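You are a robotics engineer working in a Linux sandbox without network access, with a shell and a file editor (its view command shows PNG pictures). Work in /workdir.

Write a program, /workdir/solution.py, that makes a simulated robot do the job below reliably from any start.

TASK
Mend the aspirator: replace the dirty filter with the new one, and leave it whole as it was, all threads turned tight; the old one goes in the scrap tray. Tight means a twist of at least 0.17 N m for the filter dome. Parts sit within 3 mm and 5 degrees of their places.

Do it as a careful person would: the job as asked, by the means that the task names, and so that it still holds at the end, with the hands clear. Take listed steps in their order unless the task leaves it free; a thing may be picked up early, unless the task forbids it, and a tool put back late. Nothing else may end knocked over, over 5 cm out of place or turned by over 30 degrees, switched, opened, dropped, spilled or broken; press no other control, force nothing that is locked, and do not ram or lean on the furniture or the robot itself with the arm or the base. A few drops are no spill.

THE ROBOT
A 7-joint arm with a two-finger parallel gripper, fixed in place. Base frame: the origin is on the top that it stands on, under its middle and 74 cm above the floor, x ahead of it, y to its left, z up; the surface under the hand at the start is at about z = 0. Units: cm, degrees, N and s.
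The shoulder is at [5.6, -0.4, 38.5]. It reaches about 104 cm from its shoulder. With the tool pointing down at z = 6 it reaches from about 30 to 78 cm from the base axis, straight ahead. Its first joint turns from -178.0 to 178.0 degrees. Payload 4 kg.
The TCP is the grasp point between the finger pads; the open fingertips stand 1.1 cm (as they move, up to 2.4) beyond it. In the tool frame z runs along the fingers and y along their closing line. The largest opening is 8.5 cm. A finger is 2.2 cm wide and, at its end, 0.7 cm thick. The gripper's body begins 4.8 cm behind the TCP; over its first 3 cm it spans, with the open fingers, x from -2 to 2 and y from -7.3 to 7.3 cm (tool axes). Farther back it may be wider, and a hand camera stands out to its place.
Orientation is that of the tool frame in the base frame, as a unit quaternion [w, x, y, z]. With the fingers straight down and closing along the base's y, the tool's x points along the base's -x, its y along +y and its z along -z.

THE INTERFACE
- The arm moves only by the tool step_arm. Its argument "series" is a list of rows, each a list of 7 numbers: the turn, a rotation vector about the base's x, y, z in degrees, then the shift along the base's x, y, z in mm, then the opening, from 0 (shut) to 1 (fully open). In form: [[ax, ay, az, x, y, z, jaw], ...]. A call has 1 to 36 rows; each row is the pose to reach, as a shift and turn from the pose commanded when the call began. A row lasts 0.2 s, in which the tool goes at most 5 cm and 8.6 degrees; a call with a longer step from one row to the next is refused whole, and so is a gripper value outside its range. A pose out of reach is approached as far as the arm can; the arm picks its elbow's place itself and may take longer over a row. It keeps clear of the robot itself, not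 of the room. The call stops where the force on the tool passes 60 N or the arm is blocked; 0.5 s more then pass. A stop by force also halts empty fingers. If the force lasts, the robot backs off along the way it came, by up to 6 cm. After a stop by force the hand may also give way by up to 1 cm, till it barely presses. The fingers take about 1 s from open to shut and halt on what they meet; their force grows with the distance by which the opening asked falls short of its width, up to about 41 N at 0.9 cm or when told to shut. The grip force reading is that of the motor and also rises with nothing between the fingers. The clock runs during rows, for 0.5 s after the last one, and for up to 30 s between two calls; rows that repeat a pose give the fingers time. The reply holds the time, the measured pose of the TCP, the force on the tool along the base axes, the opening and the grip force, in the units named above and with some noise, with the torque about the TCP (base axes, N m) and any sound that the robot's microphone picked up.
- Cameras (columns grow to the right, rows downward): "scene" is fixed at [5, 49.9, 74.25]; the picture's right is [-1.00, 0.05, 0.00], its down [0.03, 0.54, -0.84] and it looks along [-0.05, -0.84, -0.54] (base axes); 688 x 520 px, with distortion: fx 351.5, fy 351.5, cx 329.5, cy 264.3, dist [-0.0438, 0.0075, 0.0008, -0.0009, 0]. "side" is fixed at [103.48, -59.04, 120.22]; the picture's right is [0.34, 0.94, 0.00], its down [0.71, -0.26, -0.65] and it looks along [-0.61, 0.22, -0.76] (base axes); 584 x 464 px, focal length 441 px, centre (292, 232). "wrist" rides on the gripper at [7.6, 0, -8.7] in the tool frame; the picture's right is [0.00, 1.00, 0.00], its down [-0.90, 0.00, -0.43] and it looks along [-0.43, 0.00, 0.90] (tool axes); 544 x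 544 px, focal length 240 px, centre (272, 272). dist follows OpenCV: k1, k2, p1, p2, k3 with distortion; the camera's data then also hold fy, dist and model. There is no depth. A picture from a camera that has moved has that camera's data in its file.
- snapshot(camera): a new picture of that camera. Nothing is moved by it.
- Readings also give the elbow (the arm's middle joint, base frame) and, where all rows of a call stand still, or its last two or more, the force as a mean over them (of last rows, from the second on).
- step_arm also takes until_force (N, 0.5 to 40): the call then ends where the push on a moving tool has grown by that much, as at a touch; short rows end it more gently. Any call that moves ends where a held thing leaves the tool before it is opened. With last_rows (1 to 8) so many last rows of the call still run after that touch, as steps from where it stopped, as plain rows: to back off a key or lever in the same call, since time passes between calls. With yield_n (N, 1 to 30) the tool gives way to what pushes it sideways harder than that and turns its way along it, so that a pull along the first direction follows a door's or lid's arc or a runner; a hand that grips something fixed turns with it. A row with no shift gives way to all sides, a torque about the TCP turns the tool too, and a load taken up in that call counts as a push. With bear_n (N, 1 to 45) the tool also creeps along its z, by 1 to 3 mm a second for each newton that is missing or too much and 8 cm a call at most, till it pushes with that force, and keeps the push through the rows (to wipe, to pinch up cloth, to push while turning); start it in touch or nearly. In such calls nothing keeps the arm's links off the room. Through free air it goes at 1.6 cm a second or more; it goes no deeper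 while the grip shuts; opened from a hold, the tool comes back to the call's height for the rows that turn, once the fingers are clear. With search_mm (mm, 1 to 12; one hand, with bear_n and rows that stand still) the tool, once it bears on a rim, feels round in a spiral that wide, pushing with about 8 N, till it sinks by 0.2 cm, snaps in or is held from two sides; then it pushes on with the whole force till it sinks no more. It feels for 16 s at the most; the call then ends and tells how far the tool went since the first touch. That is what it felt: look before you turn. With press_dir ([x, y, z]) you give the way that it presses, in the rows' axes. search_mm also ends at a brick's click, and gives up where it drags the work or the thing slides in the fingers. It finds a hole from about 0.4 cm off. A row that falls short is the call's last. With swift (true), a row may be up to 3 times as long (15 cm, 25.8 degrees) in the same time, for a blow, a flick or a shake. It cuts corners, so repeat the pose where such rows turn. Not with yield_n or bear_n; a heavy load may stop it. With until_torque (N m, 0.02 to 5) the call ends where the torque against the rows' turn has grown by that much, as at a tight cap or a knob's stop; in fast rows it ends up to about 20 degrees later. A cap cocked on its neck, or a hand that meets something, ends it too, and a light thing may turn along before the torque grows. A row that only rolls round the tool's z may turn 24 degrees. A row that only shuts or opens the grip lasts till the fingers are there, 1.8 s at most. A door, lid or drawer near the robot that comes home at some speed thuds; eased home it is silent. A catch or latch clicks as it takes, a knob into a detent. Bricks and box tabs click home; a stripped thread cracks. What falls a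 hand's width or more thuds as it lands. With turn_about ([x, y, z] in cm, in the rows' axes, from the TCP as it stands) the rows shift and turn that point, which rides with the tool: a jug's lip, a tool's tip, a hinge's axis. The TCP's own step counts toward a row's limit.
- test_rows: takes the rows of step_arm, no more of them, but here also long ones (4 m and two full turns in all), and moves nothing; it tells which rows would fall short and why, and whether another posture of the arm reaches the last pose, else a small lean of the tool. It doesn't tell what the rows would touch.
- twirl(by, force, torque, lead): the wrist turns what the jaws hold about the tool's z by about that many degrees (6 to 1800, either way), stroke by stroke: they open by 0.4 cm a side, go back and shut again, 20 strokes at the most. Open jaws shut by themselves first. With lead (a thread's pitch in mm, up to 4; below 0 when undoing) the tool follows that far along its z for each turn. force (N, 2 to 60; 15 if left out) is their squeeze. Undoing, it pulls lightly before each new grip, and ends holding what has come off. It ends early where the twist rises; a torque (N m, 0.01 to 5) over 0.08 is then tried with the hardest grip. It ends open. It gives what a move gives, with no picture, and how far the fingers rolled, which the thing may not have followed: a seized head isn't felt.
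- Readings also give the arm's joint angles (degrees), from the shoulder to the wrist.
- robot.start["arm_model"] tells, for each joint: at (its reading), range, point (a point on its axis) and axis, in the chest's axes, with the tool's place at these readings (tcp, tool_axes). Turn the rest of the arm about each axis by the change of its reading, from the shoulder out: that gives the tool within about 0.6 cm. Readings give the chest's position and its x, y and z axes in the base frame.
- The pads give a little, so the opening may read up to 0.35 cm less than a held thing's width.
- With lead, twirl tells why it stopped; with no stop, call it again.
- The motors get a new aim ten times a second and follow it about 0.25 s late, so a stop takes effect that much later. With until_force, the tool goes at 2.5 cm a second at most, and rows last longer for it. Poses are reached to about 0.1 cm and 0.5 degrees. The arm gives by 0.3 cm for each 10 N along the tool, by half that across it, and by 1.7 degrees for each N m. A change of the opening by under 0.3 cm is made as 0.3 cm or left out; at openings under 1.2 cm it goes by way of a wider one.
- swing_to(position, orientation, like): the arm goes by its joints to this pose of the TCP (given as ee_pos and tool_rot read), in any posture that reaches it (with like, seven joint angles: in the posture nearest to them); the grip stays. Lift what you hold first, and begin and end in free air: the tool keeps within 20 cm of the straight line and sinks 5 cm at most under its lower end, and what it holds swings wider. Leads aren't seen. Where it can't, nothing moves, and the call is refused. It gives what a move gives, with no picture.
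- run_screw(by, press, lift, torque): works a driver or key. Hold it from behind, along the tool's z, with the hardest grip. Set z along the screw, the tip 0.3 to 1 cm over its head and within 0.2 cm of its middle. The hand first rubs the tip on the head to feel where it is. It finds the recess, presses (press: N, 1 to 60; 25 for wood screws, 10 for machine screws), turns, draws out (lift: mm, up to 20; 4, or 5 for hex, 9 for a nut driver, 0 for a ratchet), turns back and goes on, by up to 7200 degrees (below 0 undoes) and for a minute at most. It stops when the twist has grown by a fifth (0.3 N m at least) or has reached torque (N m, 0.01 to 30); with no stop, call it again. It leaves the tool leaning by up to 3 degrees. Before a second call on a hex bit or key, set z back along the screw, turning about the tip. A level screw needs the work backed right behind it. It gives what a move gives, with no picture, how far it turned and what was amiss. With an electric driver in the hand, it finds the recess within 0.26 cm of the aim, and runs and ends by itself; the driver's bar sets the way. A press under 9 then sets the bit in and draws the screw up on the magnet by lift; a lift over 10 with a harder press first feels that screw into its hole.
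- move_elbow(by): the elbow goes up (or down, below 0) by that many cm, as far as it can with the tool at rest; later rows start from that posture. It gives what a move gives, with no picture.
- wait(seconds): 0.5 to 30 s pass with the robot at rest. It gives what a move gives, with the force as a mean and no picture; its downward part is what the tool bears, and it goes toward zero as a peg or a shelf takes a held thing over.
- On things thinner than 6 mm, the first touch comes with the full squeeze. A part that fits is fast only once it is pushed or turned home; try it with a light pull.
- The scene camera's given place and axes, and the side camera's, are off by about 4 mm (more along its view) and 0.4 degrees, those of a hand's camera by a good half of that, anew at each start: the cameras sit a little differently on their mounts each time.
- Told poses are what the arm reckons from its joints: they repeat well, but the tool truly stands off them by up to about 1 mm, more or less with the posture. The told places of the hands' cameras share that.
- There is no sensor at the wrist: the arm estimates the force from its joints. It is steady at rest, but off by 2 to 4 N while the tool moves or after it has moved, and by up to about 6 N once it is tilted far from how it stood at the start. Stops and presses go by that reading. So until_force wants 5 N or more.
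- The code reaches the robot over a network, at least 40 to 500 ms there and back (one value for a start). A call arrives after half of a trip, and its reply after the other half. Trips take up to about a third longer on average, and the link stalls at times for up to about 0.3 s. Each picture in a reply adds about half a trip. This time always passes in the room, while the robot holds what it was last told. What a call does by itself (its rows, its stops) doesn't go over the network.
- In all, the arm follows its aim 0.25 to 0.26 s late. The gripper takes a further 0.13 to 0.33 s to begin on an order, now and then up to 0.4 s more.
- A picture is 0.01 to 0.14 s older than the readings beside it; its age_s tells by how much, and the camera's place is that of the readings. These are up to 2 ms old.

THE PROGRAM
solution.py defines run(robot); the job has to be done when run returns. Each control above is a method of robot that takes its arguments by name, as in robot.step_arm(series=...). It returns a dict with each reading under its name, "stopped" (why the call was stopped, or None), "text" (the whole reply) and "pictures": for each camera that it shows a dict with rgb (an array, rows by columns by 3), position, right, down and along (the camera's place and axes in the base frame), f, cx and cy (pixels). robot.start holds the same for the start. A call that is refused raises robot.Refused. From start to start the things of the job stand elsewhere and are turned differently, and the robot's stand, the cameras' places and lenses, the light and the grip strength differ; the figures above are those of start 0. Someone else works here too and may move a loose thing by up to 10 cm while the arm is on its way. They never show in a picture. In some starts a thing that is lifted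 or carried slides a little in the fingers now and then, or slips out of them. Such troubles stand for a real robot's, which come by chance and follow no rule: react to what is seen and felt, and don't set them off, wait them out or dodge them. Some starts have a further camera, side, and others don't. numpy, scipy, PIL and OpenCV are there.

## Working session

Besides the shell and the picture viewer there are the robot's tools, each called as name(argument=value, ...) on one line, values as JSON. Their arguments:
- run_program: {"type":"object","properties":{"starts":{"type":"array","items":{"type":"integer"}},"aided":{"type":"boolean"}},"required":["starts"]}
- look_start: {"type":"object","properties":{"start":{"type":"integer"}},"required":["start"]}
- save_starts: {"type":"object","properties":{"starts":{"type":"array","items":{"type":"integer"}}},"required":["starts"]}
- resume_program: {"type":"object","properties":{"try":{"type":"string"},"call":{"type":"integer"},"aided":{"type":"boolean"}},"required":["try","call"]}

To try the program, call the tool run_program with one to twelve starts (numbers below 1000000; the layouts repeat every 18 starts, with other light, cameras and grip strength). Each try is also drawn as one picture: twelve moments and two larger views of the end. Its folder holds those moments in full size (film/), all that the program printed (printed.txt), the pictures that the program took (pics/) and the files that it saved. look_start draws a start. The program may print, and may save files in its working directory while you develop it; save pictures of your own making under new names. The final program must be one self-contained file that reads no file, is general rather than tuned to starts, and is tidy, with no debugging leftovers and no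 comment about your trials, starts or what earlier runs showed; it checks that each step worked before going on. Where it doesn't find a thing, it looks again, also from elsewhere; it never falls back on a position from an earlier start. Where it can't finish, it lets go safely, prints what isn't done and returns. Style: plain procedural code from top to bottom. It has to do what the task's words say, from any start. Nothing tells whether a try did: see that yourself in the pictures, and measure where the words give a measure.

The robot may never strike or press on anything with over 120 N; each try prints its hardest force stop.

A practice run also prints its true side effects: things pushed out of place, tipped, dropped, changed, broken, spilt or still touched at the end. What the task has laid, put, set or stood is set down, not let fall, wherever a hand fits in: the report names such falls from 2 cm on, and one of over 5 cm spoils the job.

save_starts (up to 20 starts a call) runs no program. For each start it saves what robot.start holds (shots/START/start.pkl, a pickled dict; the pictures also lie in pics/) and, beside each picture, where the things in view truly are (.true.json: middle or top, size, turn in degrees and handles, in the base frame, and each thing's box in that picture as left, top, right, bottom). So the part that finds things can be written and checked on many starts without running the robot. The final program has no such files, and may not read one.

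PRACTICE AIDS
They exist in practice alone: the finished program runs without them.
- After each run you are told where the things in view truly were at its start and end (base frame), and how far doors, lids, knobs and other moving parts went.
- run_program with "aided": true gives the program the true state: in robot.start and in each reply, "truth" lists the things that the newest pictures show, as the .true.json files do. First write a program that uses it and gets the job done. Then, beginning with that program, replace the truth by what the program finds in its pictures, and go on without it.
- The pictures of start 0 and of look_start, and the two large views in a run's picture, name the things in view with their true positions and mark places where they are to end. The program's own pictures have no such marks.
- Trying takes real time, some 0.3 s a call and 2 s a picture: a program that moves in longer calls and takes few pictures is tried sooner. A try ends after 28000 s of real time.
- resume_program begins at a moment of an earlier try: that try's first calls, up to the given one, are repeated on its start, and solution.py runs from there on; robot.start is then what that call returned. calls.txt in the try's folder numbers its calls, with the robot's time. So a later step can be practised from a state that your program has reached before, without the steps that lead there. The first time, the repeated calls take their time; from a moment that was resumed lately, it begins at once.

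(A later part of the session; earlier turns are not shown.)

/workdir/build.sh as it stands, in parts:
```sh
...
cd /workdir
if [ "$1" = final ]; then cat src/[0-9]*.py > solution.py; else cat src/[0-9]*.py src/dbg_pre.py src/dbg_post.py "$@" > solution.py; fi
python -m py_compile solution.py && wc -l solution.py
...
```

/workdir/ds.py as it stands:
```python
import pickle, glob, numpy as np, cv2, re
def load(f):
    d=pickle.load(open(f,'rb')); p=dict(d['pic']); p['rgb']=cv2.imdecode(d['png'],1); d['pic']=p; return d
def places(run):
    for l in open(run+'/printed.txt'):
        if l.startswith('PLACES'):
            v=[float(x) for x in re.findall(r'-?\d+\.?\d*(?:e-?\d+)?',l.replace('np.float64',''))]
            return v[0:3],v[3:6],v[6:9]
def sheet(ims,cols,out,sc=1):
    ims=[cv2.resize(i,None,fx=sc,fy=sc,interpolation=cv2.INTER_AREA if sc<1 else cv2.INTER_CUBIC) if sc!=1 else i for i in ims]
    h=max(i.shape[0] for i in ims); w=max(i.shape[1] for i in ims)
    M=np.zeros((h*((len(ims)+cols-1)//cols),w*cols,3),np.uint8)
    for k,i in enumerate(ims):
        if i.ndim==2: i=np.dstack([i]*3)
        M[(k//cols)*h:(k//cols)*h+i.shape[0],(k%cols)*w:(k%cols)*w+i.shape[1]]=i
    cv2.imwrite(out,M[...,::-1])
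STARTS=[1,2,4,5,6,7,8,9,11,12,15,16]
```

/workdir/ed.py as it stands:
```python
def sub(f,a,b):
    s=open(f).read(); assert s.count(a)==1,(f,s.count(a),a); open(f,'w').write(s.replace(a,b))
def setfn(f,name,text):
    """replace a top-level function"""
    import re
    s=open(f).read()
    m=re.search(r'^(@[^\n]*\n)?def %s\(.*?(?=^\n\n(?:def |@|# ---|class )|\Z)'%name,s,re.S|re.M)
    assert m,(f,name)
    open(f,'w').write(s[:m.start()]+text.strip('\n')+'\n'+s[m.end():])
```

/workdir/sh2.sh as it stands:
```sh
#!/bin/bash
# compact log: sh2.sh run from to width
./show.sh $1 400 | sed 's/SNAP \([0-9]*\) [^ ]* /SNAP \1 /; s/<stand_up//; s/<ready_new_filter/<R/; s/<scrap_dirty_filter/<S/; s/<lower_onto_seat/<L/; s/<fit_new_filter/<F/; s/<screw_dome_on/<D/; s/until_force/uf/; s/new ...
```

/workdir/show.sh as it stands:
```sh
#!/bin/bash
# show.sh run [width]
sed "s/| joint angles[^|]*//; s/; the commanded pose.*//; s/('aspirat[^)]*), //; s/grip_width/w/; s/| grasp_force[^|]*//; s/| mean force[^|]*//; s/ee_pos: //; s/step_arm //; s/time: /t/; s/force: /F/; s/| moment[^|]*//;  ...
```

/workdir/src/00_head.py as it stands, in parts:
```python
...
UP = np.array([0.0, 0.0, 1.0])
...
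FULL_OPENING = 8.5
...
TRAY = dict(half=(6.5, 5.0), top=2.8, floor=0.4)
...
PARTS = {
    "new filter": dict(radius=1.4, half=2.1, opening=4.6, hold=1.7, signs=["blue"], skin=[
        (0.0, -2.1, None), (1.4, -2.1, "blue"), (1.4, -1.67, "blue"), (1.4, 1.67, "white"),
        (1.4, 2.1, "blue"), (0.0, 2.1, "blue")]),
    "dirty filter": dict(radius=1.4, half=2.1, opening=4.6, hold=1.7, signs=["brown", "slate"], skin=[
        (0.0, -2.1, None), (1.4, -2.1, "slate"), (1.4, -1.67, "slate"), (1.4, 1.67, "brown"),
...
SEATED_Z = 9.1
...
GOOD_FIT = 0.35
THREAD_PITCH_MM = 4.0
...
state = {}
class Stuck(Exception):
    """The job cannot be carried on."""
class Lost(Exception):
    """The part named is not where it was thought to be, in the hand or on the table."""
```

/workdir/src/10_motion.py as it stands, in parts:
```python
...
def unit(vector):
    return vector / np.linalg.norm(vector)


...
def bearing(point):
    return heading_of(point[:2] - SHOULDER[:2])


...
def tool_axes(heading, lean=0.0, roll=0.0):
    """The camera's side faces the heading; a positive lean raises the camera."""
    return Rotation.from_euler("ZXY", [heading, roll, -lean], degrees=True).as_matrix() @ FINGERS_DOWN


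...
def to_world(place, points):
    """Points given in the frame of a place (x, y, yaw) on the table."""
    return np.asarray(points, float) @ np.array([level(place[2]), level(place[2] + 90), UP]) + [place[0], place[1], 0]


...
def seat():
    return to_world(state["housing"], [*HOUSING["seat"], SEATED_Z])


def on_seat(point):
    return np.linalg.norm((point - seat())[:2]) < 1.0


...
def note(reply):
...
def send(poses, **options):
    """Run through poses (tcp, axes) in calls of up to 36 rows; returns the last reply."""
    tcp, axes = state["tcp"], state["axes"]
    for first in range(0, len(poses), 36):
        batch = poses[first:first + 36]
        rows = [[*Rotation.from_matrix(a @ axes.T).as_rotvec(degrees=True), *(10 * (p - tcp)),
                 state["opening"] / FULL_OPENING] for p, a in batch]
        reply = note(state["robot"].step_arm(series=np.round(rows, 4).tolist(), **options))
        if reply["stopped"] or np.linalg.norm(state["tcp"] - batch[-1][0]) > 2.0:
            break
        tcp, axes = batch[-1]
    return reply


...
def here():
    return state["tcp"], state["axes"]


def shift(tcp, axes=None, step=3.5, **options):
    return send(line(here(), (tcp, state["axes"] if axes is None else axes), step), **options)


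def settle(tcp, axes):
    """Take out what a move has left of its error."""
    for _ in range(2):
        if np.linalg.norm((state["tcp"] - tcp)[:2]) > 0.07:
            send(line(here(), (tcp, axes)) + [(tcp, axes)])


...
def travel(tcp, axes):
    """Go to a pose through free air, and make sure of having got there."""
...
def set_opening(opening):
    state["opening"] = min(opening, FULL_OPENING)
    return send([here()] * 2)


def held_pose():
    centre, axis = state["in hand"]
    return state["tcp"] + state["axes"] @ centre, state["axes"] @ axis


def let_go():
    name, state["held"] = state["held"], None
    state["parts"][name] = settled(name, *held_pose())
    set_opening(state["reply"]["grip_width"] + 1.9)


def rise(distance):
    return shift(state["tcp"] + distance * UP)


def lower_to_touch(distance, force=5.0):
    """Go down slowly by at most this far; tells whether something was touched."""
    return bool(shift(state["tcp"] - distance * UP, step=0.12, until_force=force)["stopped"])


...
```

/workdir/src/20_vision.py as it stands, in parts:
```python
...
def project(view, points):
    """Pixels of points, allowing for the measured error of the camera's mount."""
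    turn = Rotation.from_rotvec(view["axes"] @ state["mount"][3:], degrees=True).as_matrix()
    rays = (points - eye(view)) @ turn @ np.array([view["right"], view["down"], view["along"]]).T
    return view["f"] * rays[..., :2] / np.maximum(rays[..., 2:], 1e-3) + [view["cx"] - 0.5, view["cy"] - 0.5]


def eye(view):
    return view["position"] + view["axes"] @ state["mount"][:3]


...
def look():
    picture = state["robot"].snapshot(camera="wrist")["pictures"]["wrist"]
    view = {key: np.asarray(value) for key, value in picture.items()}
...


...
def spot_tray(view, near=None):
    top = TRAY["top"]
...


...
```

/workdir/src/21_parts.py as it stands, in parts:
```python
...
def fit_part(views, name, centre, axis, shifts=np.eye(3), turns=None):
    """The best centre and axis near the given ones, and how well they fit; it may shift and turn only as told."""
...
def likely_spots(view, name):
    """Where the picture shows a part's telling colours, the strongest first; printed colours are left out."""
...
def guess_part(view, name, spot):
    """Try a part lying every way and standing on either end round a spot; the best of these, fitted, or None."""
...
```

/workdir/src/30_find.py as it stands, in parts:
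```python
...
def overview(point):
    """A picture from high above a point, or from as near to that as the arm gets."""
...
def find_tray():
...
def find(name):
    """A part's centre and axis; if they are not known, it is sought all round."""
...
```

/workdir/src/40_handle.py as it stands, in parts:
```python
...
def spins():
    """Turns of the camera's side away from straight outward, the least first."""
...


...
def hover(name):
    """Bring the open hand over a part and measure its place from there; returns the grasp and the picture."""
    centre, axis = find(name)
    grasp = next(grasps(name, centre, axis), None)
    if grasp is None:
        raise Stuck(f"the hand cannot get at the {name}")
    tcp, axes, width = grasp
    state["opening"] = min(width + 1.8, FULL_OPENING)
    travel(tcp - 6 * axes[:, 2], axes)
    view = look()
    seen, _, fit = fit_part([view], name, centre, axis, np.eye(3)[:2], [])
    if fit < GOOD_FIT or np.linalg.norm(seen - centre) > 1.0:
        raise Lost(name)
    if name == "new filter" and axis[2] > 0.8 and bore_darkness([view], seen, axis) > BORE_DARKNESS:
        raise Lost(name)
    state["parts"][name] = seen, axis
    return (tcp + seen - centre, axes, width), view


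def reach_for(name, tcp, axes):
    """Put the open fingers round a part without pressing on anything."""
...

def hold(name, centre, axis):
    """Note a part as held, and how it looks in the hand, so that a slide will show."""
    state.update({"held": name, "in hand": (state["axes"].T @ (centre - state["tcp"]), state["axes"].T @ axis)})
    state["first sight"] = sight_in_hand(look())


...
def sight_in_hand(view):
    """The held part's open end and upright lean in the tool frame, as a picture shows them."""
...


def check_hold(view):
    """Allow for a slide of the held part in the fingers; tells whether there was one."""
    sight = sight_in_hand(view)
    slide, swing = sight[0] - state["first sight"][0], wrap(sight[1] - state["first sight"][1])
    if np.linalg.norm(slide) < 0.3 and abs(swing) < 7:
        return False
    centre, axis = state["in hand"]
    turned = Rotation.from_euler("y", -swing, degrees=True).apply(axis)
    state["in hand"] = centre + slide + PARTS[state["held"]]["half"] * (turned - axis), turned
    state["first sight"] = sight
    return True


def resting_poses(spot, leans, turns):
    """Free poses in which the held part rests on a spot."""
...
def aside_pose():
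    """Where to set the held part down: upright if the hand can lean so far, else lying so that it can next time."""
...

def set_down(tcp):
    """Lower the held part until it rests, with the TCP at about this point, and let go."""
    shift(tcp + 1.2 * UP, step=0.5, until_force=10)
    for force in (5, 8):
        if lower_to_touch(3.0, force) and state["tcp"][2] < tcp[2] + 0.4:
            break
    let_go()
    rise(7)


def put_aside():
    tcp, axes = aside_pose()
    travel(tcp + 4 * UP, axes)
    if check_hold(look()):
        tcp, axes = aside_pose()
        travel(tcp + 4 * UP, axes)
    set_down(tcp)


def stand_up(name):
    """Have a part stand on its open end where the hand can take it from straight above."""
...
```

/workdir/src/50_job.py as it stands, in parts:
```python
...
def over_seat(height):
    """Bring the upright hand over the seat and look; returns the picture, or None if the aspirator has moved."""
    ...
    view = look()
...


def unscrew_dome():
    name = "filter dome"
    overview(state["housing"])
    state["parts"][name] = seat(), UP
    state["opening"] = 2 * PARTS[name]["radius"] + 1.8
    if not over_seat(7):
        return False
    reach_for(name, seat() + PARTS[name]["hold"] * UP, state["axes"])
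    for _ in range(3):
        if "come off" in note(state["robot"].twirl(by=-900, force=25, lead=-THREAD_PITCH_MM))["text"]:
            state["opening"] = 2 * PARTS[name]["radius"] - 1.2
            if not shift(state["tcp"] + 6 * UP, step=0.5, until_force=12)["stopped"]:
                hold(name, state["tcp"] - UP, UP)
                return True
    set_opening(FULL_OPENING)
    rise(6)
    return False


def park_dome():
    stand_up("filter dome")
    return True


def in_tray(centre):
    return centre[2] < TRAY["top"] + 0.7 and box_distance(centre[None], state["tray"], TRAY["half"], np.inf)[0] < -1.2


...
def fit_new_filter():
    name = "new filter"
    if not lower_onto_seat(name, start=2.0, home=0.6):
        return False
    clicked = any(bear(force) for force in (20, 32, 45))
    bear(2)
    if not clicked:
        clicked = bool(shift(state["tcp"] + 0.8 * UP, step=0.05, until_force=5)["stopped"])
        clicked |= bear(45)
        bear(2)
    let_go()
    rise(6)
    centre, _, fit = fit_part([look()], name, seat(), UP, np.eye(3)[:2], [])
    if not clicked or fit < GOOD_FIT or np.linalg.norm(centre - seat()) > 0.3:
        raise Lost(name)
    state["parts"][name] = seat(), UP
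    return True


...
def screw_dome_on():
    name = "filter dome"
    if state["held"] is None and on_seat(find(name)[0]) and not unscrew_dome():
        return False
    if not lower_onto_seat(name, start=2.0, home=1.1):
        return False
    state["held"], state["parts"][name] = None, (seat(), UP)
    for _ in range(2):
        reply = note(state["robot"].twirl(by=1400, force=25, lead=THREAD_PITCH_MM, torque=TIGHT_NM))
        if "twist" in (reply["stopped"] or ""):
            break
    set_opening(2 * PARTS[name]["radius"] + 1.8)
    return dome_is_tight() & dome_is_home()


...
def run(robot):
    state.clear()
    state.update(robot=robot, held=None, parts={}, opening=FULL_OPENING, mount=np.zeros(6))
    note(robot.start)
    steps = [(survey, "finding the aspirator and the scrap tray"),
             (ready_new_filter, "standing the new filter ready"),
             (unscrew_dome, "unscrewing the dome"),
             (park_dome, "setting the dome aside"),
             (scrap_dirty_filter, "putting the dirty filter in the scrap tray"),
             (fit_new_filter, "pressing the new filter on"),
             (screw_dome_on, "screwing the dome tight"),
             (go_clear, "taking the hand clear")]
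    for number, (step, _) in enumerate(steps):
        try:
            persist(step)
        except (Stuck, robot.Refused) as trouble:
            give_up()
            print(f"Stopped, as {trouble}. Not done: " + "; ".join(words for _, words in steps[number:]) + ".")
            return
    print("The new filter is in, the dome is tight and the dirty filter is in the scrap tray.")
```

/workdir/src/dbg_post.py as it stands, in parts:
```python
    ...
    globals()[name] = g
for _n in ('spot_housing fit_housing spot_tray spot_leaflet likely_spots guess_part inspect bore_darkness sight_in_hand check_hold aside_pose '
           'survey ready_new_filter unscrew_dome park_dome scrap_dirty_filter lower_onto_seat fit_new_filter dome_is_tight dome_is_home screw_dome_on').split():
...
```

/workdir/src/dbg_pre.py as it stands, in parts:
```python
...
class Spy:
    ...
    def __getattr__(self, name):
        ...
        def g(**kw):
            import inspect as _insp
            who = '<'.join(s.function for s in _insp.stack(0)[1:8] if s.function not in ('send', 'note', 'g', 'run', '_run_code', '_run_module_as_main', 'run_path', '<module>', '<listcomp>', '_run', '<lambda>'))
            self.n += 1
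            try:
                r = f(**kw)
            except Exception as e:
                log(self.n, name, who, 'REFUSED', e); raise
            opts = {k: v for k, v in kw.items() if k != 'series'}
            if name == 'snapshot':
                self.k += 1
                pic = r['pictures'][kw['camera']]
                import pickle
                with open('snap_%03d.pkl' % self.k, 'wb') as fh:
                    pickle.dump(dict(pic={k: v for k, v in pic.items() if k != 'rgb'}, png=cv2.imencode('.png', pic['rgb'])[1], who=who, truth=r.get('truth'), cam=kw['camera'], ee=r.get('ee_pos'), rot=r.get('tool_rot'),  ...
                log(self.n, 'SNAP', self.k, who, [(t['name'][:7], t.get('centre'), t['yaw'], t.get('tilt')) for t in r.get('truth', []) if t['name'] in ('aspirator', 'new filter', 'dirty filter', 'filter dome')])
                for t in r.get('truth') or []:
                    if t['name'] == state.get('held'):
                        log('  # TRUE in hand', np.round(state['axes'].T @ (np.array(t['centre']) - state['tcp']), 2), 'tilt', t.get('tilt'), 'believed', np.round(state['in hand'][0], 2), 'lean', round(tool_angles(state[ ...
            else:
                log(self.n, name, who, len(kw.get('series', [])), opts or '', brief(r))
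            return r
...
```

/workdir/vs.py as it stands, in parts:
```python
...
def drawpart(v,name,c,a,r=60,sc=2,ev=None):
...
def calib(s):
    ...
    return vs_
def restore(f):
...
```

```bash
cd /workdir && for s in 4 7 8 15; do echo == $s; grep -h "TRUE in hand\|sight_in\|check_hold () -> True\|RAISED\|-> False\|heard\|twirl" runs/017_start$s/log.txt | grep -v "check_hold () -> False" | sed 's/| joint angles[^|]*//; s/| moment[^|]*//; s/| grasp_force[^|]*//; s/| mean force[^|]*//; s/| elbow[^|]*//; s/<persist[^ ]*//; s/step_arm //; s/| grip_width[^|]*//; s/time: [0-9.]* | ee_pos: //; s/{.by[^}]*}//; s/{.bear_n.: \([0-9]*\)[^}]*}/\1N/' | awk '/TRUE/{printf "%s",$0; next} {print}' | sed 's/# TRUE in hand//; s/# sight_in_hand () ->/S/' | cut -c1-190; done
```

```text
== 4
   [ 0.04 -0.01  1.59] tilt 90 believed [-0.03  0.    1.59] lean 0  S ([-2.24, 0.0, 1.94], 87.09) 
   [-0.03 -0.02  1.62] tilt 90 believed [-0.03  0.    1.59] lean 0  S ([-2.3, 0.0, 2.05], 87.15) 
   [-0.01  0.01  1.78] tilt 90 believed [-0.01  0.    1.77] lean -22  S ([-2.03, 0.0, 2.84], 66.06) 
   [ 0.01 -0.02  1.81] tilt 1 believed [-0.01  0.    1.77] lean 68  S ([-1.96, 0.0, 3.02], 63.15) 
59 twirl unscrew_dome 0  [56.95, -10.63, 11.39] | force: [2.3, 0.4, 0.1] | fingers rolled: -741.0 | strokes: 6 | stopped: it has come off its thread and is still held
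   [-0.03  0.    0.89] tilt 0 believed [ 0.01 -0.01  1.  ] lean -1  S ([0.05, -0.06, 4.11], 7.49) 
   [ 0.01 -0.04  0.87] tilt 1 believed [ 0.01 -0.01  1.  ] lean -1  S ([0.12, -0.06, 3.98], 6.92) 
   [ 0.02 -0.02  1.71] tilt 0 believed [0.07 0.   1.71] lean 0  S ([-0.44, 0.0, 4.11], 4.09) 
77 shift<scrap_dirty_filter 19  [57.0, -10.5, 13.57] | force: [-1.1, 1.0, -1.1] | heard: pop
   [-0.05  0.03  1.71] tilt 0 believed [0.07 0.   1.71] lean 0  S ([-0.5, 0.0, 4.27], 3.49) 
   [-0.03 -0.05  1.75] tilt 0 believed [-0.01 -0.    1.69] lean 0  S ([-0.52, 0.0, 4.22], 4.26) 
   [-0.04 -0.04  1.72] tilt 1 believed [-0.01 -0.    1.69] lean 0  S ([-0.48, 0.0, 4.21], 3.47) 
98 bear<<genexpr><fit_new_filter 8 45N [57.03, -10.63, 10.81] | force: [-15.7, 0.4, 44.7] | heard: snap
   [-0.08 -0.03  0.91] tilt 0 believed [-0.03  0.    0.95] lean 0  S ([0.2, 0.0, 3.73], 3.91) 
   [-0.11  0.05  0.86] tilt 0 believed [-0.03  0.    0.95] lean 0  S ([-0.17, 0.0, 4.17], 11.14) 
  # check_hold () -> True 
   [-0.05  0.04  0.93] tilt 7 believed [0.02 0.   1.42] lean 8  S ([0.14, -0.0, 3.9], 6.67) 
  # check_hold () -> True 
  # lower_onto_seat (filter dome) -> False 
  # screw_dome_on () -> False 
   [ 0.1  -0.03  0.79] tilt 0 believed [0.01 0.   1.01] lean 0  S ([0.32, 0.0, 3.68], 10.60) 
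   [-0.04 -0.03  0.86] tilt 0 believed [0.01 0.   1.01] lean 0  S ([-0.07, 0.0, 4.17], 11.07) 
  # check_hold () -> True 
132 twirl screw_dome_on 0  [56.96, -10.62, 10.33] | force: [-0.2, 1.1, 1.3] | fingers rolled: 882.0 | strokes: 7 | stopped: the twist at the wrist rose to the torque asked for
== 7
   [ 0.02 -0.07  1.76] tilt 90 believed [-0.06 -0.    1.65] lean 15  S ([-2.32, -0.0, 1.67], 101.16) 
   [ 0.02 -0.03  1.77] tilt 88 believed [-0.06 -0.    1.65] lean 17  S ([-2.41, 0.0, 1.8], 101.48) 
   [ 0.08 -0.01  1.88] tilt 90 believed [ 0.01 -0.    1.73] lean -22  S ([-1.98, -0.0, 2.87], 65.65) 
   [-0.13 -0.02  1.9 ] tilt 0 believed [ 0.01 -0.    1.73] lean 68  S ([-2.04, -0.0, 2.96], 63.01) 
58 twirl unscrew_dome 0  [17.44, -59.53, 11.36] | force: [-0.4, -0.9, -2.0] | fingers rolled: -731.0 | strokes: 6 | stopped: it has come off its thread and is still held
   [-0.07 -0.08  0.93] tilt 0 believed [-0.01  0.01  1.  ] lean 1  S ([-0.06, 0.03, 4.01], 12.39) 
   [-0.06  0.04  0.97] tilt 0 believed [-0.01  0.01  1.  ] lean 1  S ([0.05, 0.03, 3.95], 5.43) 
   [-0.04  0.06  1.68] tilt 0 believed [-0.05 -0.    1.68] lean 0  S ([-0.55, -0.0, 4.18], 3.24) 
76 shift<scrap_dirty_filter 19  [17.46, -59.59, 13.47] | force: [-0.6, -0.8, -1.2] | heard: pop
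   [-0.32  0.11  2.09] tilt 4 believed [-0.05 -0.    1.68] lean 9  # TRUE in hand [-0.17 -0.02  1.75] tilt 4 believed [-0.05 -0.    1.68] lean 0  S ([-0.76, 0.0, 4.18], 6.79) 
  # scrap_dirty_filter () -> False 
   [0.03 0.09 1.88] tilt 0 believed [0.01 0.   1.74] lean 0  S ([-0.49, -0.0, 4.32], 3.19) 
   [-0.25  0.13  2.25] tilt 8 believed [0.01 0.   1.74] lean 8  # TRUE in hand [-0.05  0.07  1.86] tilt 0 believed [0.01 0.   1.74] lean 0  S ([-0.55, 0.0, 4.34], 3.42) 
  # scrap_dirty_filter () -> False 
   [0.05 0.03 1.84] tilt 0 believed [0.02 0.   1.71] lean 0  S ([-0.5, 0.0, 4.31], 3.57) 
   [-0.    0.15  1.92] tilt 8 believed [0.02 0.   1.71] lean 8  S ([-0.48, 0.0, 4.31], 3.11) 
   [-0.03  0.02  1.84] tilt 0 believed [-0.01  0.    1.75] lean 0  S ([-0.54, -0.0, 4.21], 4.65) 
   [-0.04  0.07  1.88] tilt 1 believed [-0.01  0.    1.75] lean 0  S ([-0.47, 0.0, 4.2], 3.83) 
133 bear<<genexpr><fit_new_filter 8 32N [17.61, -59.45, 10.93] | force: [-2.7, 9.8, 30.3] | heard: snap
   [-0.03  0.07  0.87] tilt 0 believed [ 0.02 -0.    0.9 ] lean 0  S ([0.24, 0.0, 3.7], 1.50) 
   [0.03 0.03 0.86] tilt 1 believed [ 0.02 -0.    0.9 ] lean 0  S ([-0.08, 0.0, 4.11], 11.34) 
  # check_hold () -> True 
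   [-0.05  0.01  0.85] tilt 10 believed [0.26 0.   1.36] lean 10  S ([-0.4, 0.0, 4.67], 21.34) 
  # check_hold () -> True 
  # lower_onto_seat (filter dome) -> False 
  # screw_dome_on () -> False 
   [0.09 0.08 0.63] tilt 0 believed [0.01 0.   0.91] lean 0  S ([0.54, 0.0, 3.17], -3.23) 
   [0.02 0.08 0.6 ] tilt 0 believed [0.01 0.   0.91] lean 0  S ([-0.08, 0.0, 4.01], 11.27) 
  # check_hold () -> True 
   [ 0.08 -0.03  0.56] tilt 14 believed [0.22 0.   1.86] lean 14  S ([-0.58, 0.0, 4.63], 23.91) 
  # check_hold () -> True 
  # lower_onto_seat (filter dome) -> False 
  # screw_dome_on () -> False 
   [ 0.33  0.02 -0.01] tilt 0 believed [-0.    0.    0.93] lean 0  S ([0.41, 0.0, 3.08], 17.44) 
   [ 0.36  0.05 -0.07] tilt 1 believed [-0.    0.    0.93] lean 1  S ([0.25, 0.0, 3.26], 6.82) 
  # check_hold () -> True 
   [ 0.22 -0.03  0.11] tilt 11 believed [-0.77 -0.    1.17] lean -11  S ([0.24, -0.0, 3.31], 7.86) 
  # lower_onto_seat (filter dome) -> False 
  # screw_dome_on () -> False 
   [0.28 0.05 0.33] tilt 0 believed [0.02 0.   0.84] lean 0  S ([0.28, -0.0, 3.52], 16.17) 
   [0.19 0.04 0.3 ] tilt 0 believed [0.02 0.   0.84] lean 0  S ([0.04, -0.0, 3.73], 11.79) 
  # check_hold () -> True 
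193 twirl screw_dome_on 0  [17.53, -59.39, 9.63] | force: [-0.1, -1.5, -0.5] | fingers rolled: 872.0 | strokes: 7 | stopped: the twist at the wrist rose to the torque asked for
== 8
   [-0.14  0.03  1.58] tilt 90 believed [-0.03 -0.    1.43] lean 15  S ([-0.47, 2.1, 2.19], 180.00) 
   [-0.08 -0.04  1.62] tilt 90 believed [-0.03 -0.    1.43] lean 0  S ([-0.31, 2.1, 1.98], 180.00) 
   [-0.04 -0.03  1.74] tilt 90 believed [-0.02  0.    1.55] lean -22  S ([-1.94, 0.0, 2.71], 64.92) 
   [-0.16 -0.06  1.7 ] tilt 0 believed [-0.02  0.    1.55] lean 68  S ([-2.06, 0.0, 2.92], 63.51) 
58 twirl unscrew_dome 0  [57.57, -5.96, 11.42] | force: [-1.3, 0.3, 0.5] | fingers rolled: -741.0 | strokes: 6 | stopped: it has come off its thread and is still held
   [-0.01 -0.02  0.97] tilt 0 believed [-0.  0.  1.] lean 0  S ([0.18, 0.01, 3.85], 2.95) 
61 travel<put_aside<stand_up<park_dome 29  [63.41, 8.52, 12.03] | force: [-0.3, -1.4, 2.1] | heard: thud | stopped in row 28: the held thing left the tool; the commanded pose is now the meas
  # park_dome RAISED Lost filter dome
   [0.15 0.11 0.89] tilt 91 believed [0.01 0.   0.9 ] lean -23  S ([-2.55, 0.0, 1.61], 65.84) 
   [ 0.13 -0.03  0.85] tilt 0 believed [0.01 0.   0.9 ] lean 68  S ([-2.76, 0.0, 2.12], 56.42) 
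  # check_hold () -> True 
   [-0.12 -0.02  1.71] tilt 0 believed [-0.05  0.    1.71] lean 0  S ([-0.44, 0.0, 3.98], 3.49) 
97 shift<scrap_dirty_filter 19  [57.69, -5.95, 13.55] | force: [-1.0, 0.6, -0.1] | heard: pop
   [-0.16 -0.04  1.69] tilt 0 believed [-0.05  0.    1.71] lean 0  S ([-0.41, 0.0, 4.03], 3.56) 
   [-0.14  0.08  1.77] tilt 0 believed [-0.06  0.    1.63] lean 0  S ([-0.6, 0.0, 4.13], 4.84) 
   [-0.16  0.01  1.8 ] tilt 0 believed [-0.06  0.    1.63] lean 0  S ([-0.52, -0.0, 4.15], 3.81) 
118 bear<<genexpr><fit_new_filter 8 20N [57.7, -5.95, 10.88] | force: [-5.9, 0.6, 19.2] | heard: snap
   [0.06 0.03 0.76] tilt 0 believed [0.07 0.   0.86] lean 0  S ([0.41, 0.0, 3.51], 2.78) 
   [0.01 0.02 0.78] tilt 0 believed [0.07 0.   0.86] lean 0  S ([0.17, 0.0, 3.82], 9.87) 
  # check_hold () -> True 
134 twirl screw_dome_on 0  [57.69, -5.99, 10.16] | force: [0.1, -0.3, -0.5] | fingers rolled: 856.0 | strokes: 7 | stopped: the twist at the wrist rose to the torque asked for
== 15
   [ 0.1  -0.01  1.45] tilt 90 believed [-0.06 -0.    1.51] lean 0  S ([-2.24, -0.0, 1.93], 86.53) 
   [ 0.02 -0.    1.49] tilt 89 believed [-0.06 -0.    1.51] lean 1  S ([-2.33, -0.0, 1.96], 86.78) 
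   [0.09 0.1  1.38] tilt 90 believed [ 0.   -0.    1.48] lean -22  S ([-1.92, -0.0, 2.5], 64.91) 
   [ 0.1  -0.    1.44] tilt 1 believed [ 0.   -0.    1.48] lean 68  S ([-1.88, -0.0, 2.62], 62.27) 
58 twirl unscrew_dome 0  [25.13, 49.53, 11.46] | force: [0.4, -0.1, -0.4] | fingers rolled: -741.0 | strokes: 6 | stopped: it has come off its thread and is still held
   [ 0.02 -0.01  1.04] tilt 0 believed [-0.01  0.01  1.  ] lean 0  S ([-0.01, 0.04, 4.28], 8.74) 
   [-0.01  0.02  1.08] tilt 1 believed [-0.01  0.01  1.  ] lean 0  S ([0.07, 0.04, 4.12], 4.26) 
   [0.01 0.07 1.62] tilt 0 believed [ 0.02 -0.    1.62] lean 0  S ([-0.42, 0.0, 4.17], 2.02) 
76 shift<scrap_dirty_filter 19  [25.16, 49.56, 13.52] | force: [-1.4, 1.0, -1.2] | heard: pop
   [-0.09  0.08  1.8 ] tilt 0 believed [ 0.02 -0.    1.62] lean 0  S ([-0.51, 0.0, 4.29], 2.41) 
   [0.06 0.07 1.63] tilt 0 believed [0.01 0.   1.73] lean 0  S ([-0.42, 0.0, 4.05], 3.87) 
   [0.   0.06 1.59] tilt 0 believed [0.01 0.   1.73] lean 0  S ([-0.4, 0.0, 4.13], 2.78) 
97 bear<<genexpr><fit_new_filter 8 32N [25.11, 49.49, 10.74] | force: [-5.3, -12.0, 31.8] | heard: snap
  # lower_onto_seat RAISED Lost filter dome
  # screw_dome_on RAISED Lost filter dome
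   [-0.11  0.08  0.98] tilt 0 believed [-0.03  0.    0.82] lean 0  S ([-0.04, -0.0, 4.01], 11.87) 
   [-0.16  0.02  0.95] tilt 0 believed [-0.03  0.    0.82] lean 0  S ([-0.05, 0.0, 4.05], 6.65) 
124 twirl screw_dome_on 0  [25.16, 49.53, 10.31] | force: [0.0, 0.7, 0.4] | fingers rolled: 702.0 | strokes: 6 | stopped: the twist at the wrist rose to the torque asked for
```

```bash
cd /workdir && cat > t14.py <<'E'
from vs import *
import vs
full=skin
for run in sorted(glob.glob('runs/01[67]_start*')):
    for f in sorted(glob.glob(run+'/snap_*.pkl')):
        d=pickle.load(open(f,'rb'))
        if not d['held'] or 'over_seat' not in d['who']: continue
        v=restore(f); name=state['held']; t=v['truth'][name]
        c,a=held_pose(); tc=np.array(t['centre'])
        out=[]
        for drop in (None,'glass'):
            vs.skin=lambda n:{k:x for k,x in full(n).items() if k!=drop}
            for dz in (0,0.8):
                r=fit_part([v],name,c+dz*UP,a,UP[None],[]); out.append('%5.2f q%.2f'%(r[0][2]-tc[2],r[2]))
        print(f[5:],name[:8],'belief err',(c-tc).round(2),out)
E
python t14.py; grep -h "spot_tray" runs/017_start*/log.txt | tr '\n' ' '; ./sh2.sh runs/017_start15 100 112 | grep -v travel
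```

```text
016_start1/snap_035.pkl new filt belief err [ 0.   -0.01 -0.13] ['-0.15 q0.78', '-0.16 q0.78', '-0.15 q0.78', '-0.16 q0.78']
016_start1/snap_039.pkl filter d belief err [0.   0.03 0.08] [' 0.23 q0.73', ' 0.23 q0.73', ' 0.24 q0.56', ' 0.25 q0.55']
017_start15/snap_030.pkl new filt belief err [-0.06  0.02 -0.14] ['-0.13 q0.78', '-0.14 q0.78', '-0.13 q0.78', '-0.14 q0.78']
017_start15/snap_039.pkl filter d belief err [0.03 0.14 0.13] [' 0.35 q0.74', ' 0.35 q0.74', ' 0.38 q0.60', ' 0.38 q0.60']
017_start4/snap_030.pkl new filt belief err [ 0.02 -0.05  0.03] ['-0.12 q0.73', '-0.12 q0.73', '-0.12 q0.73', '-0.12 q0.73']
017_start4/snap_034.pkl filter d belief err [ 0.09  0.03 -0.09] [' 0.21 q0.64', ' 0.20 q0.64', ' 0.24 q0.55', ' 0.23 q0.55']
017_start4/snap_038.pkl filter d belief err [ 0.04 -0.04 -0.15] [' 0.22 q0.68', ' 0.23 q0.68', ' 0.25 q0.59', ' 0.24 q0.59']
017_start7/snap_042.pkl new filt belief err [ 0.07 -0.01  0.13] [' 0.03 q0.77', ' 0.03 q0.77', ' 0.03 q0.77', ' 0.03 q0.77']
017_start7/snap_046.pkl filter d belief err [ 0.03  0.01 -0.04] [' 0.11 q0.58', ' 0.27 q0.57', ' 0.28 q0.52', ' 0.28 q0.52']
017_start7/snap_050.pkl filter d belief err [ 0.07  0.03 -0.31] [' 0.09 q0.58', ' 0.10 q0.58', ' 0.22 q0.55', ' 0.22 q0.55']
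017_start7/snap_054.pkl filter d belief err [-0.01  0.36 -1.  ] ['-0.44 q0.55', '-0.44 q0.55', '-0.16 q0.53', '-0.15 q0.53']
017_start7/snap_058.pkl filter d belief err [ 0.    0.17 -0.54] [' 0.02 q0.56', ' 0.02 q0.56', ' 0.05 q0.55', ' 0.05 q0.55']
017_start8/snap_036.pkl new filt belief err [0.09 0.   0.17] ['-0.00 q0.66', '-0.00 q0.66', '-0.00 q0.66', '-0.00 q0.66']
017_start8/snap_040.pkl filter d belief err [ 0.07  0.01 -0.08] [' 0.18 q0.71', ' 0.17 q0.71', ' 0.26 q0.62', ' 0.25 q0.62']
  # spot_tray () -> ([42.0, -1.31, 114.0], 0.99)    # spot_tray () -> ([41.44, -1.31, 115.0], 0.97)    # spot_tray () -> ([41.81, -1.12, 114.0], 0.92)    # spot_tray () -> ([33.75, 66.38, 35.0], 1.00)    # spot_tray () -> ([34.12, 66.0, 35.0], 1.00)    # spot_tray () -> ([34.31, 66.38, 34.0], 0.89)    # spot_tray () -> ([33.19, 72.94, 84.0], 0.98)    # spot_tray () -> ([43.88, -0.19, 126.0], 1.00)    # spot_tray () -> ([43.69, -0.56, 129.0], 0.98)    # spot_tray () -> ([44.06, -0.75, 126.0], 0.91)    # spot_tray () -> ([30.0, -71.81, 117.0], 1.00)    # spot_tray () -> ([30.19, -71.81, 118.0], 1.00)    # spot_tray () -> ([30.75, -72.19, 117.0], 0.74)    # spot_tray () -> ([30.38, -72.0, 117.0], 1.00)    # spot_tray () -> ([30.56, -72.19, 117.0], 0.74)    # spot_tray () -> ([30.19, -71.81, 118.0], 1.00)    # spot_tray () -> ([30.75, -71.81, 118.0], 0.76)    # spot_tray () -> ([42.56, 2.44, 129.0], 1.00)    # spot_tray () -> ([41.81, 2.25, 133.0], 0.96)    # spot_tray () -> ([41.81, 2.44, 124.0], 0.92)  100 shift<rise<F 2  t290.1 | [25.04, 49.44, 16.63] | F[-1.3, 1.1, -2.1] | w: 4.73 
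101 SNAP 31 [N, [25.2, 49.5, 9.1], 140.0, 0, D [41.0, 53.6, 3.3], -124.0, 0, O, [34.1, 65.8, 2.5], 64.0, 0]
  # fit_part fit_new_filter Nter [25.2, 49.55, 9.1], [0.0, 0.0, 1.0], 0.78
  # fit_new_filter  -> True 
103 SNAP 32 [N, [25.2, 49.5, 9.1], 140.0, 0, D [45.9, 55.4, 3.3], -123.0, 0, O, [34.1, 65.8, 2.5], 64.0, 0]
  # fit_part hover filter dome [45.86, 55.48, 3.38], [0.0, 0.0, 1.0], 0.70
  # lower_onto_seat RAISED Lost filter dome
  # screw_dome_on RAISED Lost filter dome
104 set_opening<find<D 2  t296.1 | [41.0, 53.56, 10.27] | F[0.0, 0.1, -1.5] | w: 8.51 
106 SNAP 33 [N, [25.2, 49.5, 9.1], 140.0, 0, D [45.9, 55.4, 3.3], -123.0, 0, O, [34.1, 65.8, 2.5], 64.0, 0]
  # likely_spots filter dome -> [43.0, 54.9, 3.0], [32.5, 68.2, 3.0], [24.8, 48.6, 8.6], [50.0, 54.9, 3.0] 
108 SNAP 34 [N, [25.2, 49.5, 9.1], 140.0, 0, D [45.9, 55.4, 3.3], -123.0, 0, O, [34.1, 65.8, 2.5], 64.0, 0]
  # likely_spots filter dome -> [43.7, 54.9, 3.0], [36.0, 64.0, 3.0] 
  # guess_part filter dome -> [45.77, 55.42, 3.5], [-0.02, -0.01, 1.0], 0.62 
110 SNAP 35 [N, [25.2, 49.5, 9.1], 140.0, 0, D [45.9, 55.4, 3.3], -123.0, 0, O, [34.1, 65.8, 2.5], 64.0, 0]
112 SNAP 36 [N, [25.2, 49.5, 9.1], 140.0, 0, D [45.9, 55.4, 3.3], -123.0, 0, O, [34.1, 65.8, 2.5], 64.0, 0]
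  # fit_part inspect filter dome [45.83, 55.44, 3.46], [-0.01, 0.0, 1.0], 0.72
  # inspect filter dome -> [45.83, 55.44, 3.46], [-0.01, 0.0, 1.0] 
```

```bash
cd /workdir && python - <<'E'
from ed import *
import re
H='src/40_handle.py'; J='src/50_job.py'
setfn(H,'hold','''
def hold(name, centre, axis):
    state.update({"held": name, "in hand": (state["axes"].T @ (centre - state["tcp"]), state["axes"].T @ axis)})
''')
s=open(H).read()
s=re.sub(r'def sight_in_hand.*?(?=def check_hold)','',s,flags=re.S); open(H,'w').write(s)
setfn(H,'check_hold','''
def check_hold(view):
    """Allow for a slide of the held part down the fingers, if the picture shows one."""
    centre, axis = held_pose()
    seen, _, fit = fit_part([view], state["held"], centre, axis, UP[None], [])
    if fit > GOOD_FIT and abs(seen[2] - centre[2]) > 0.55:
        hold(state["held"], seen, axis)
''')
setfn(H,'put_aside','''
def put_aside():
    tcp, axes = aside_pose()
    travel(tcp + 4 * UP, axes)
    set_down(tcp)
''')
setfn(H,'set_down','''
def set_down(tcp):
    """Lower the held part until it rests, with the TCP at about this point, and let go."""
    shift(tcp + 1.2 * UP, step=0.4, until_force=10)
    for force in (5, 8):
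        if lower_to_touch(3.0, force) and state["tcp"][2] < tcp[2] + 0.4:
            break
    let_go()
    rise(7)
''')
setfn(J,'unscrew_dome','''
def unscrew_dome():
    """Turn the dome off its thread and lift it over the filter; tells whether it is then held."""
    name = "filter dome"
    width = 2 * PARTS[name]["radius"]
    overview(state["housing"])
    state["opening"] = width + 1.8
    if not over_seat(7):
        return False
    reach_for(name, seat() + PARTS[name]["hold"] * UP, state["axes"])
    grip(name, width)
    for _ in range(3):
        if "come off" in note(state["robot"].twirl(by=-900, force=25, lead=-THREAD_PITCH_MM))["text"]:
            start = state["tcp"]
            hold(name, start - UP, UP)
            if not shift(start + 6 * UP, step=0.5, until_force=12)["stopped"]:
                return True
            shift(start, step=0.5, until_force=12)
            state["held"] = None
    set_opening(FULL_OPENING)
    rise(6)
    return False
''')
setfn(J,'park_dome','''
def park_dome():
    name = "filter dome"
    if state["held"] is None and on_seat(find(name)[0]) and not unscrew_dome():
        return False
    stand_up(name)
    return True
''')
setfn(H,'take','''
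def grip(name, width):
    """Shut the fingers on a part; they have to stop at its width."""
    if abs(set_opening(width - 1.2)["grip_width"] - width) > 0.45:
        set_opening(width + 1.8)
        shift(state["tcp"] - 6 * state["axes"][:, 2])
        raise Lost(name)


def take(name):
    tcp, axes, width = hover(name)
    reach_for(name, tcp, axes)
    grip(name, width)
    centre, axis = state["parts"][name]
    closing = state["axes"][:, 1]
    axis = unit(axis - (axis @ closing) * closing) if abs(axis @ closing) < 0.7 else closing * np.sign(axis @ closing)
    hold(name, centre - ((centre - state["tcp"]) @ closing) * closing, axis)
''')
sub(H,'returns the grasp and the picture.','returns the grasp.')
sub(H,'return (tcp + seen - centre, axes, width), view','return tcp + seen - centre, axes, width')
setfn(J,'scrap_dirty_filter','''
def over_tray():
    """Bring the held part over the tray's middle; returns the TCP at which it will rest there."""
    confirmed = False
    for _ in range(4):
        tray = state["tray"]
        pose = next(resting_poses(np.r_[tray[:2], TRAY["floor"]], (0, 8, 16, 24, 32, 40), spins()), None)
        if pose is None:
            raise Stuck("the hand cannot get into the scrap tray")
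        travel(pose[0] + 9 * UP, pose[1])
        place, score = spot_tray(look(), near=tray)
        if confirmed or (score > 0.68 and np.linalg.norm((place - tray)[:2]) < 1.2):
            return pose[0]
        find_tray()
        confirmed = np.linalg.norm((state["tray"] - tray)[:2]) < 1.2
    raise Stuck("the scrap tray does not stay in its place")


def scrap_dirty_filter():
    name = "dirty filter"
    find_tray()
    centre, _ = find(name)
    if in_tray(centre):
        return True
    if on_seat(centre) and not over_seat(8):
        return False
    take(name)
    start = state["tcp"]
    if shift(start + 2.7 * UP, step=0.15)["force"][2] < -8:
        shift(start, step=0.15)
        let_go()
        rise(6)
        return False
    set_down(over_tray())
    centre, _, fit = fit_part([look()], name, *state["parts"][name], np.eye(3)[:2])
    find_tray()
    if fit < GOOD_FIT or not in_tray(centre):
        raise Lost(name)
    return True
''')
setfn(J,'lower_onto_seat','''
def lower_onto_seat(name, home):
    """Carry a standing part over the seat and feel it down to within home of its seated height.

    Tells whether it went on; it is then still held.
    """
    stand_up(name)
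    take(name)
    rise(3)
    view = over_seat(8)
    if view is None:
        return False
    check_hold(view)
    axes = tool_axes(bearing(seat()))
    above = seat() + 2 * UP - axes @ state["in hand"][0]
    shift(above + 4 * UP, axes)
    for search_mm in (4, 7):
        if shift(above, axes, step=0.4, until_force=10)["stopped"]:
            break
        settle(above, axes)
        lower_to_touch(3.0)
        if held_pose()[0][2] > SEATED_Z + home:
            bear(10, rows=5, search_mm=search_mm)
        if held_pose()[0][2] < SEATED_Z + home and on_seat(held_pose()[0]):
            return True
        rise(1.5)
    rise(6)
    put_aside()
    return False
''')
sub(J,'start=2.0, home=0.6','home=0.6')
sub(J,'''    if state["held"] is None and on_seat(find(name)[0]) and not unscrew_dome():
        return False
    if not lower_onto_seat(name, start=2.0, home=1.1):''','''    if not park_dome() or not lower_onto_seat(name, home=1.1):''')
sub(J,'''    clicked = any(bear(force) for force in (20, 32, 45))
''','''    clicked = any(bear(force) for force in (20, 32, 45)) or clicks(shift(state["tcp"] - 0.25 * UP, step=0.05))
''')
setfn('src/10_motion.py','bear','''
def clicks(reply):
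    return "snap" in reply["text"] or "click" in reply["text"]


def bear(force, rows=8, **options):
    """Push straight down with this force; tells whether a click was heard."""
    return clicks(send([here()] * rows, bear_n=force, press_dir=[0, 0, -1], **options))
''')
sub(J,'''             (unscrew_dome, "unscrewing the dome"),
             (park_dome, "setting the dome aside"),''','''             (park_dome, "taking the dome off"),''')
sub('src/dbg_post.py','sight_in_hand check_hold ','')
E
./build.sh
cat > t15.py <<'E'
from vs import *
for s in STARTS:
    V=calib(s); name='filter dome'
    state['parts']={'dirty filter':(seat(),UP)}
    sp=likely_spots(V[0],name); out=[]
    for v in V[1:]:
        near=[o for o in likely_spots(v,name) if np.linalg.norm(o-seat())<11]
        g=guess_part(v,name,near[0]) if near else None
        out.append(None if g is None else ((g[0]-seat()).round(1).tolist(),round(g[1][2],2),round(g[2],2)))
    c,a,q=fit_part(V[2:],name,seat(),UP)
    print(s,[round(np.linalg.norm((x-seat())[:2])) for x in sp],out[1:],'|',(c-seat()).round(1),a[2].round(2),round(q,2))
E
python t15.py | sed 's/np.float64//g'
```

```text
1260 solution.py
1 [1, 22] [([-0.1, 0.1, -0.1], (1.0), (0.57)), ([0.3, -0.1, 0.3], (1.0), (0.46)), ([-0.1, -0.0, 0.2], (1.0), (0.52))] | [-0.  -0.  -0.2] 1.0 0.53
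2 [0, 31] [([-0.1, 0.1, 0.1], (1.0), (0.46)), ([-0.0, 0.0, -0.1], (1.0), (0.54)), ([0.0, -0.1, -0.0], (1.0), (0.46))] | [-0.1  0.  -0.2] 1.0 0.5
4 [1, 24] [([-0.1, -0.0, -0.3], (1.0), (0.46)), ([0.2, 0.0, 0.2], (1.0), (0.36)), ([0.1, 0.1, -0.4], (1.0), (0.54))] | [ 0.   0.1 -0.1] 1.0 0.44
5 [1, 28] [([-0.0, 0.3, 0.2], (1.0), (0.51)), ([0.1, 0.0, 0.0], (1.0), (0.5)), ([-0.1, 0.0, -0.0], (1.0), (0.47))] | [-0.   0.  -0.2] 1.0 0.51
6 [0, 28] [([0.1, 0.1, 0.1], (1.0), (0.55)), ([0.0, 0.1, -0.2], (1.0), (0.59)), ([-0.0, -0.0, 0.0], (1.0), (0.53))] | [-0. -0. -0.] 1.0 0.56
7 [0, 18, 22, 13] [([0.3, 0.2, 0.4], (1.0), (0.41)), ([0.1, 0.1, -0.4], (1.0), (0.46)), ([-0.0, -0.0, 0.1], (1.0), (0.54))] | [ 0.  -0.  -0.2] 1.0 0.48
8 [1, 34, 37] [([-0.2, 0.4, 0.3], (1.0), (0.51)), ([0.0, 0.1, -0.2], (1.0), (0.53)), ([0.0, -0.0, 0.2], (1.0), (0.59))] | [ 0.   0.  -0.2] 1.0 0.56
9 [0, 28, 7] [([0.1, -0.1, -0.4], (1.0), (0.59)), ([-0.1, 0.1, -0.3], (0.99), (0.5)), ([-0.1, -0.0, 0.0], (0.99), (0.46))] | [-0.   0.  -0.2] 1.0 0.52
11 [0, 28] [([-0.1, 0.2, 0.2], (1.0), (0.47)), ([0.3, 0.1, 0.0], (1.0), (0.52)), ([0.1, 0.1, -0.2], (1.0), (0.55))] | [ 0.1  0.1 -0.2] 1.0 0.53
12 [1, 8, 20, 22] [([-0.1, 0.0, 0.0], (1.0), (0.47)), ([0.0, 0.0, -0.2], (1.0), (0.51)), ([-0.1, 0.0, 0.1], (1.0), (0.43))] | [-0.   0.  -0.2] 1.0 0.47
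15 [0, 26, 22] [([-0.3, -0.1, 0.6], (1.0), (0.52)), ([0.1, 0.0, 0.2], (1.0), (0.57)), ([0.3, -0.1, 0.3], (1.0), (0.47))] | [ 0.1  0.  -0.1] 1.0 0.54
16 [1, 29, 24] [None, ([-2.8, 0.7, -1.3], (0.78), (0.42)), ([-0.1, -0.1, 0.1], (1.0), (0.44))] | [-0.1  0.1 -0.5] 1.0 0.25
```

```bash
cd /workdir && cat > t16.py <<'E'
from vs import *
ims=[]
for s in (16,4,8):
    V=calib(s); print(s,state['table tint'])
    for v in V[3:4]:
        ims+= [drawpart(v,'filter dome',seat(),UP,r=70,sc=2.5)]
        u,w=project(v,seat()).astype(int)
        for e in ('teal','glass','table'):
            ims.append(cv2.resize(np.uint8(127+127*v[e])[w-70:w+70,u-70:u+70],None,fx=2.5,fy=2.5))
        for nm,p in (('ring',seat()+[0,0,-2.7]+2.6*unit((eye(v)-seat())*[1,1,0])),('glass',seat()+[0,0,1]+2.55*unit((eye(v)-seat())*[1,1,0])),('top',to_world(state['housing'],[0,3,5.6])),('table',to_world(state['housing'],[3,-12,0]))):
            a,b=project(v,p).astype(int); print('  ',nm,v['rgb'][b-1:b+2,a-1:a+2].mean(axis=(0,1)).round())
sheet(ims,4,'a.png',0.9)
E
python t16.py
```

```text
16 [-0.20515013 -0.09435344]
   ring [112. 143. 148.]
   glass [113. 123. 126.]
   top [235. 251. 255.]
   table [140. 175. 161.]
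4 [-0.14789271 -0.10896134]
   ring [107. 145. 146.]
   glass [137. 140. 143.]
   top [252. 254. 255.]
   table [169. 198. 180.]
8 [-0.15226889 -0.15631866]
   ring [70. 96. 92.]
   glass [86. 88. 84.]
   top [232. 233. 229.]
   table [118. 139. 120.]
```

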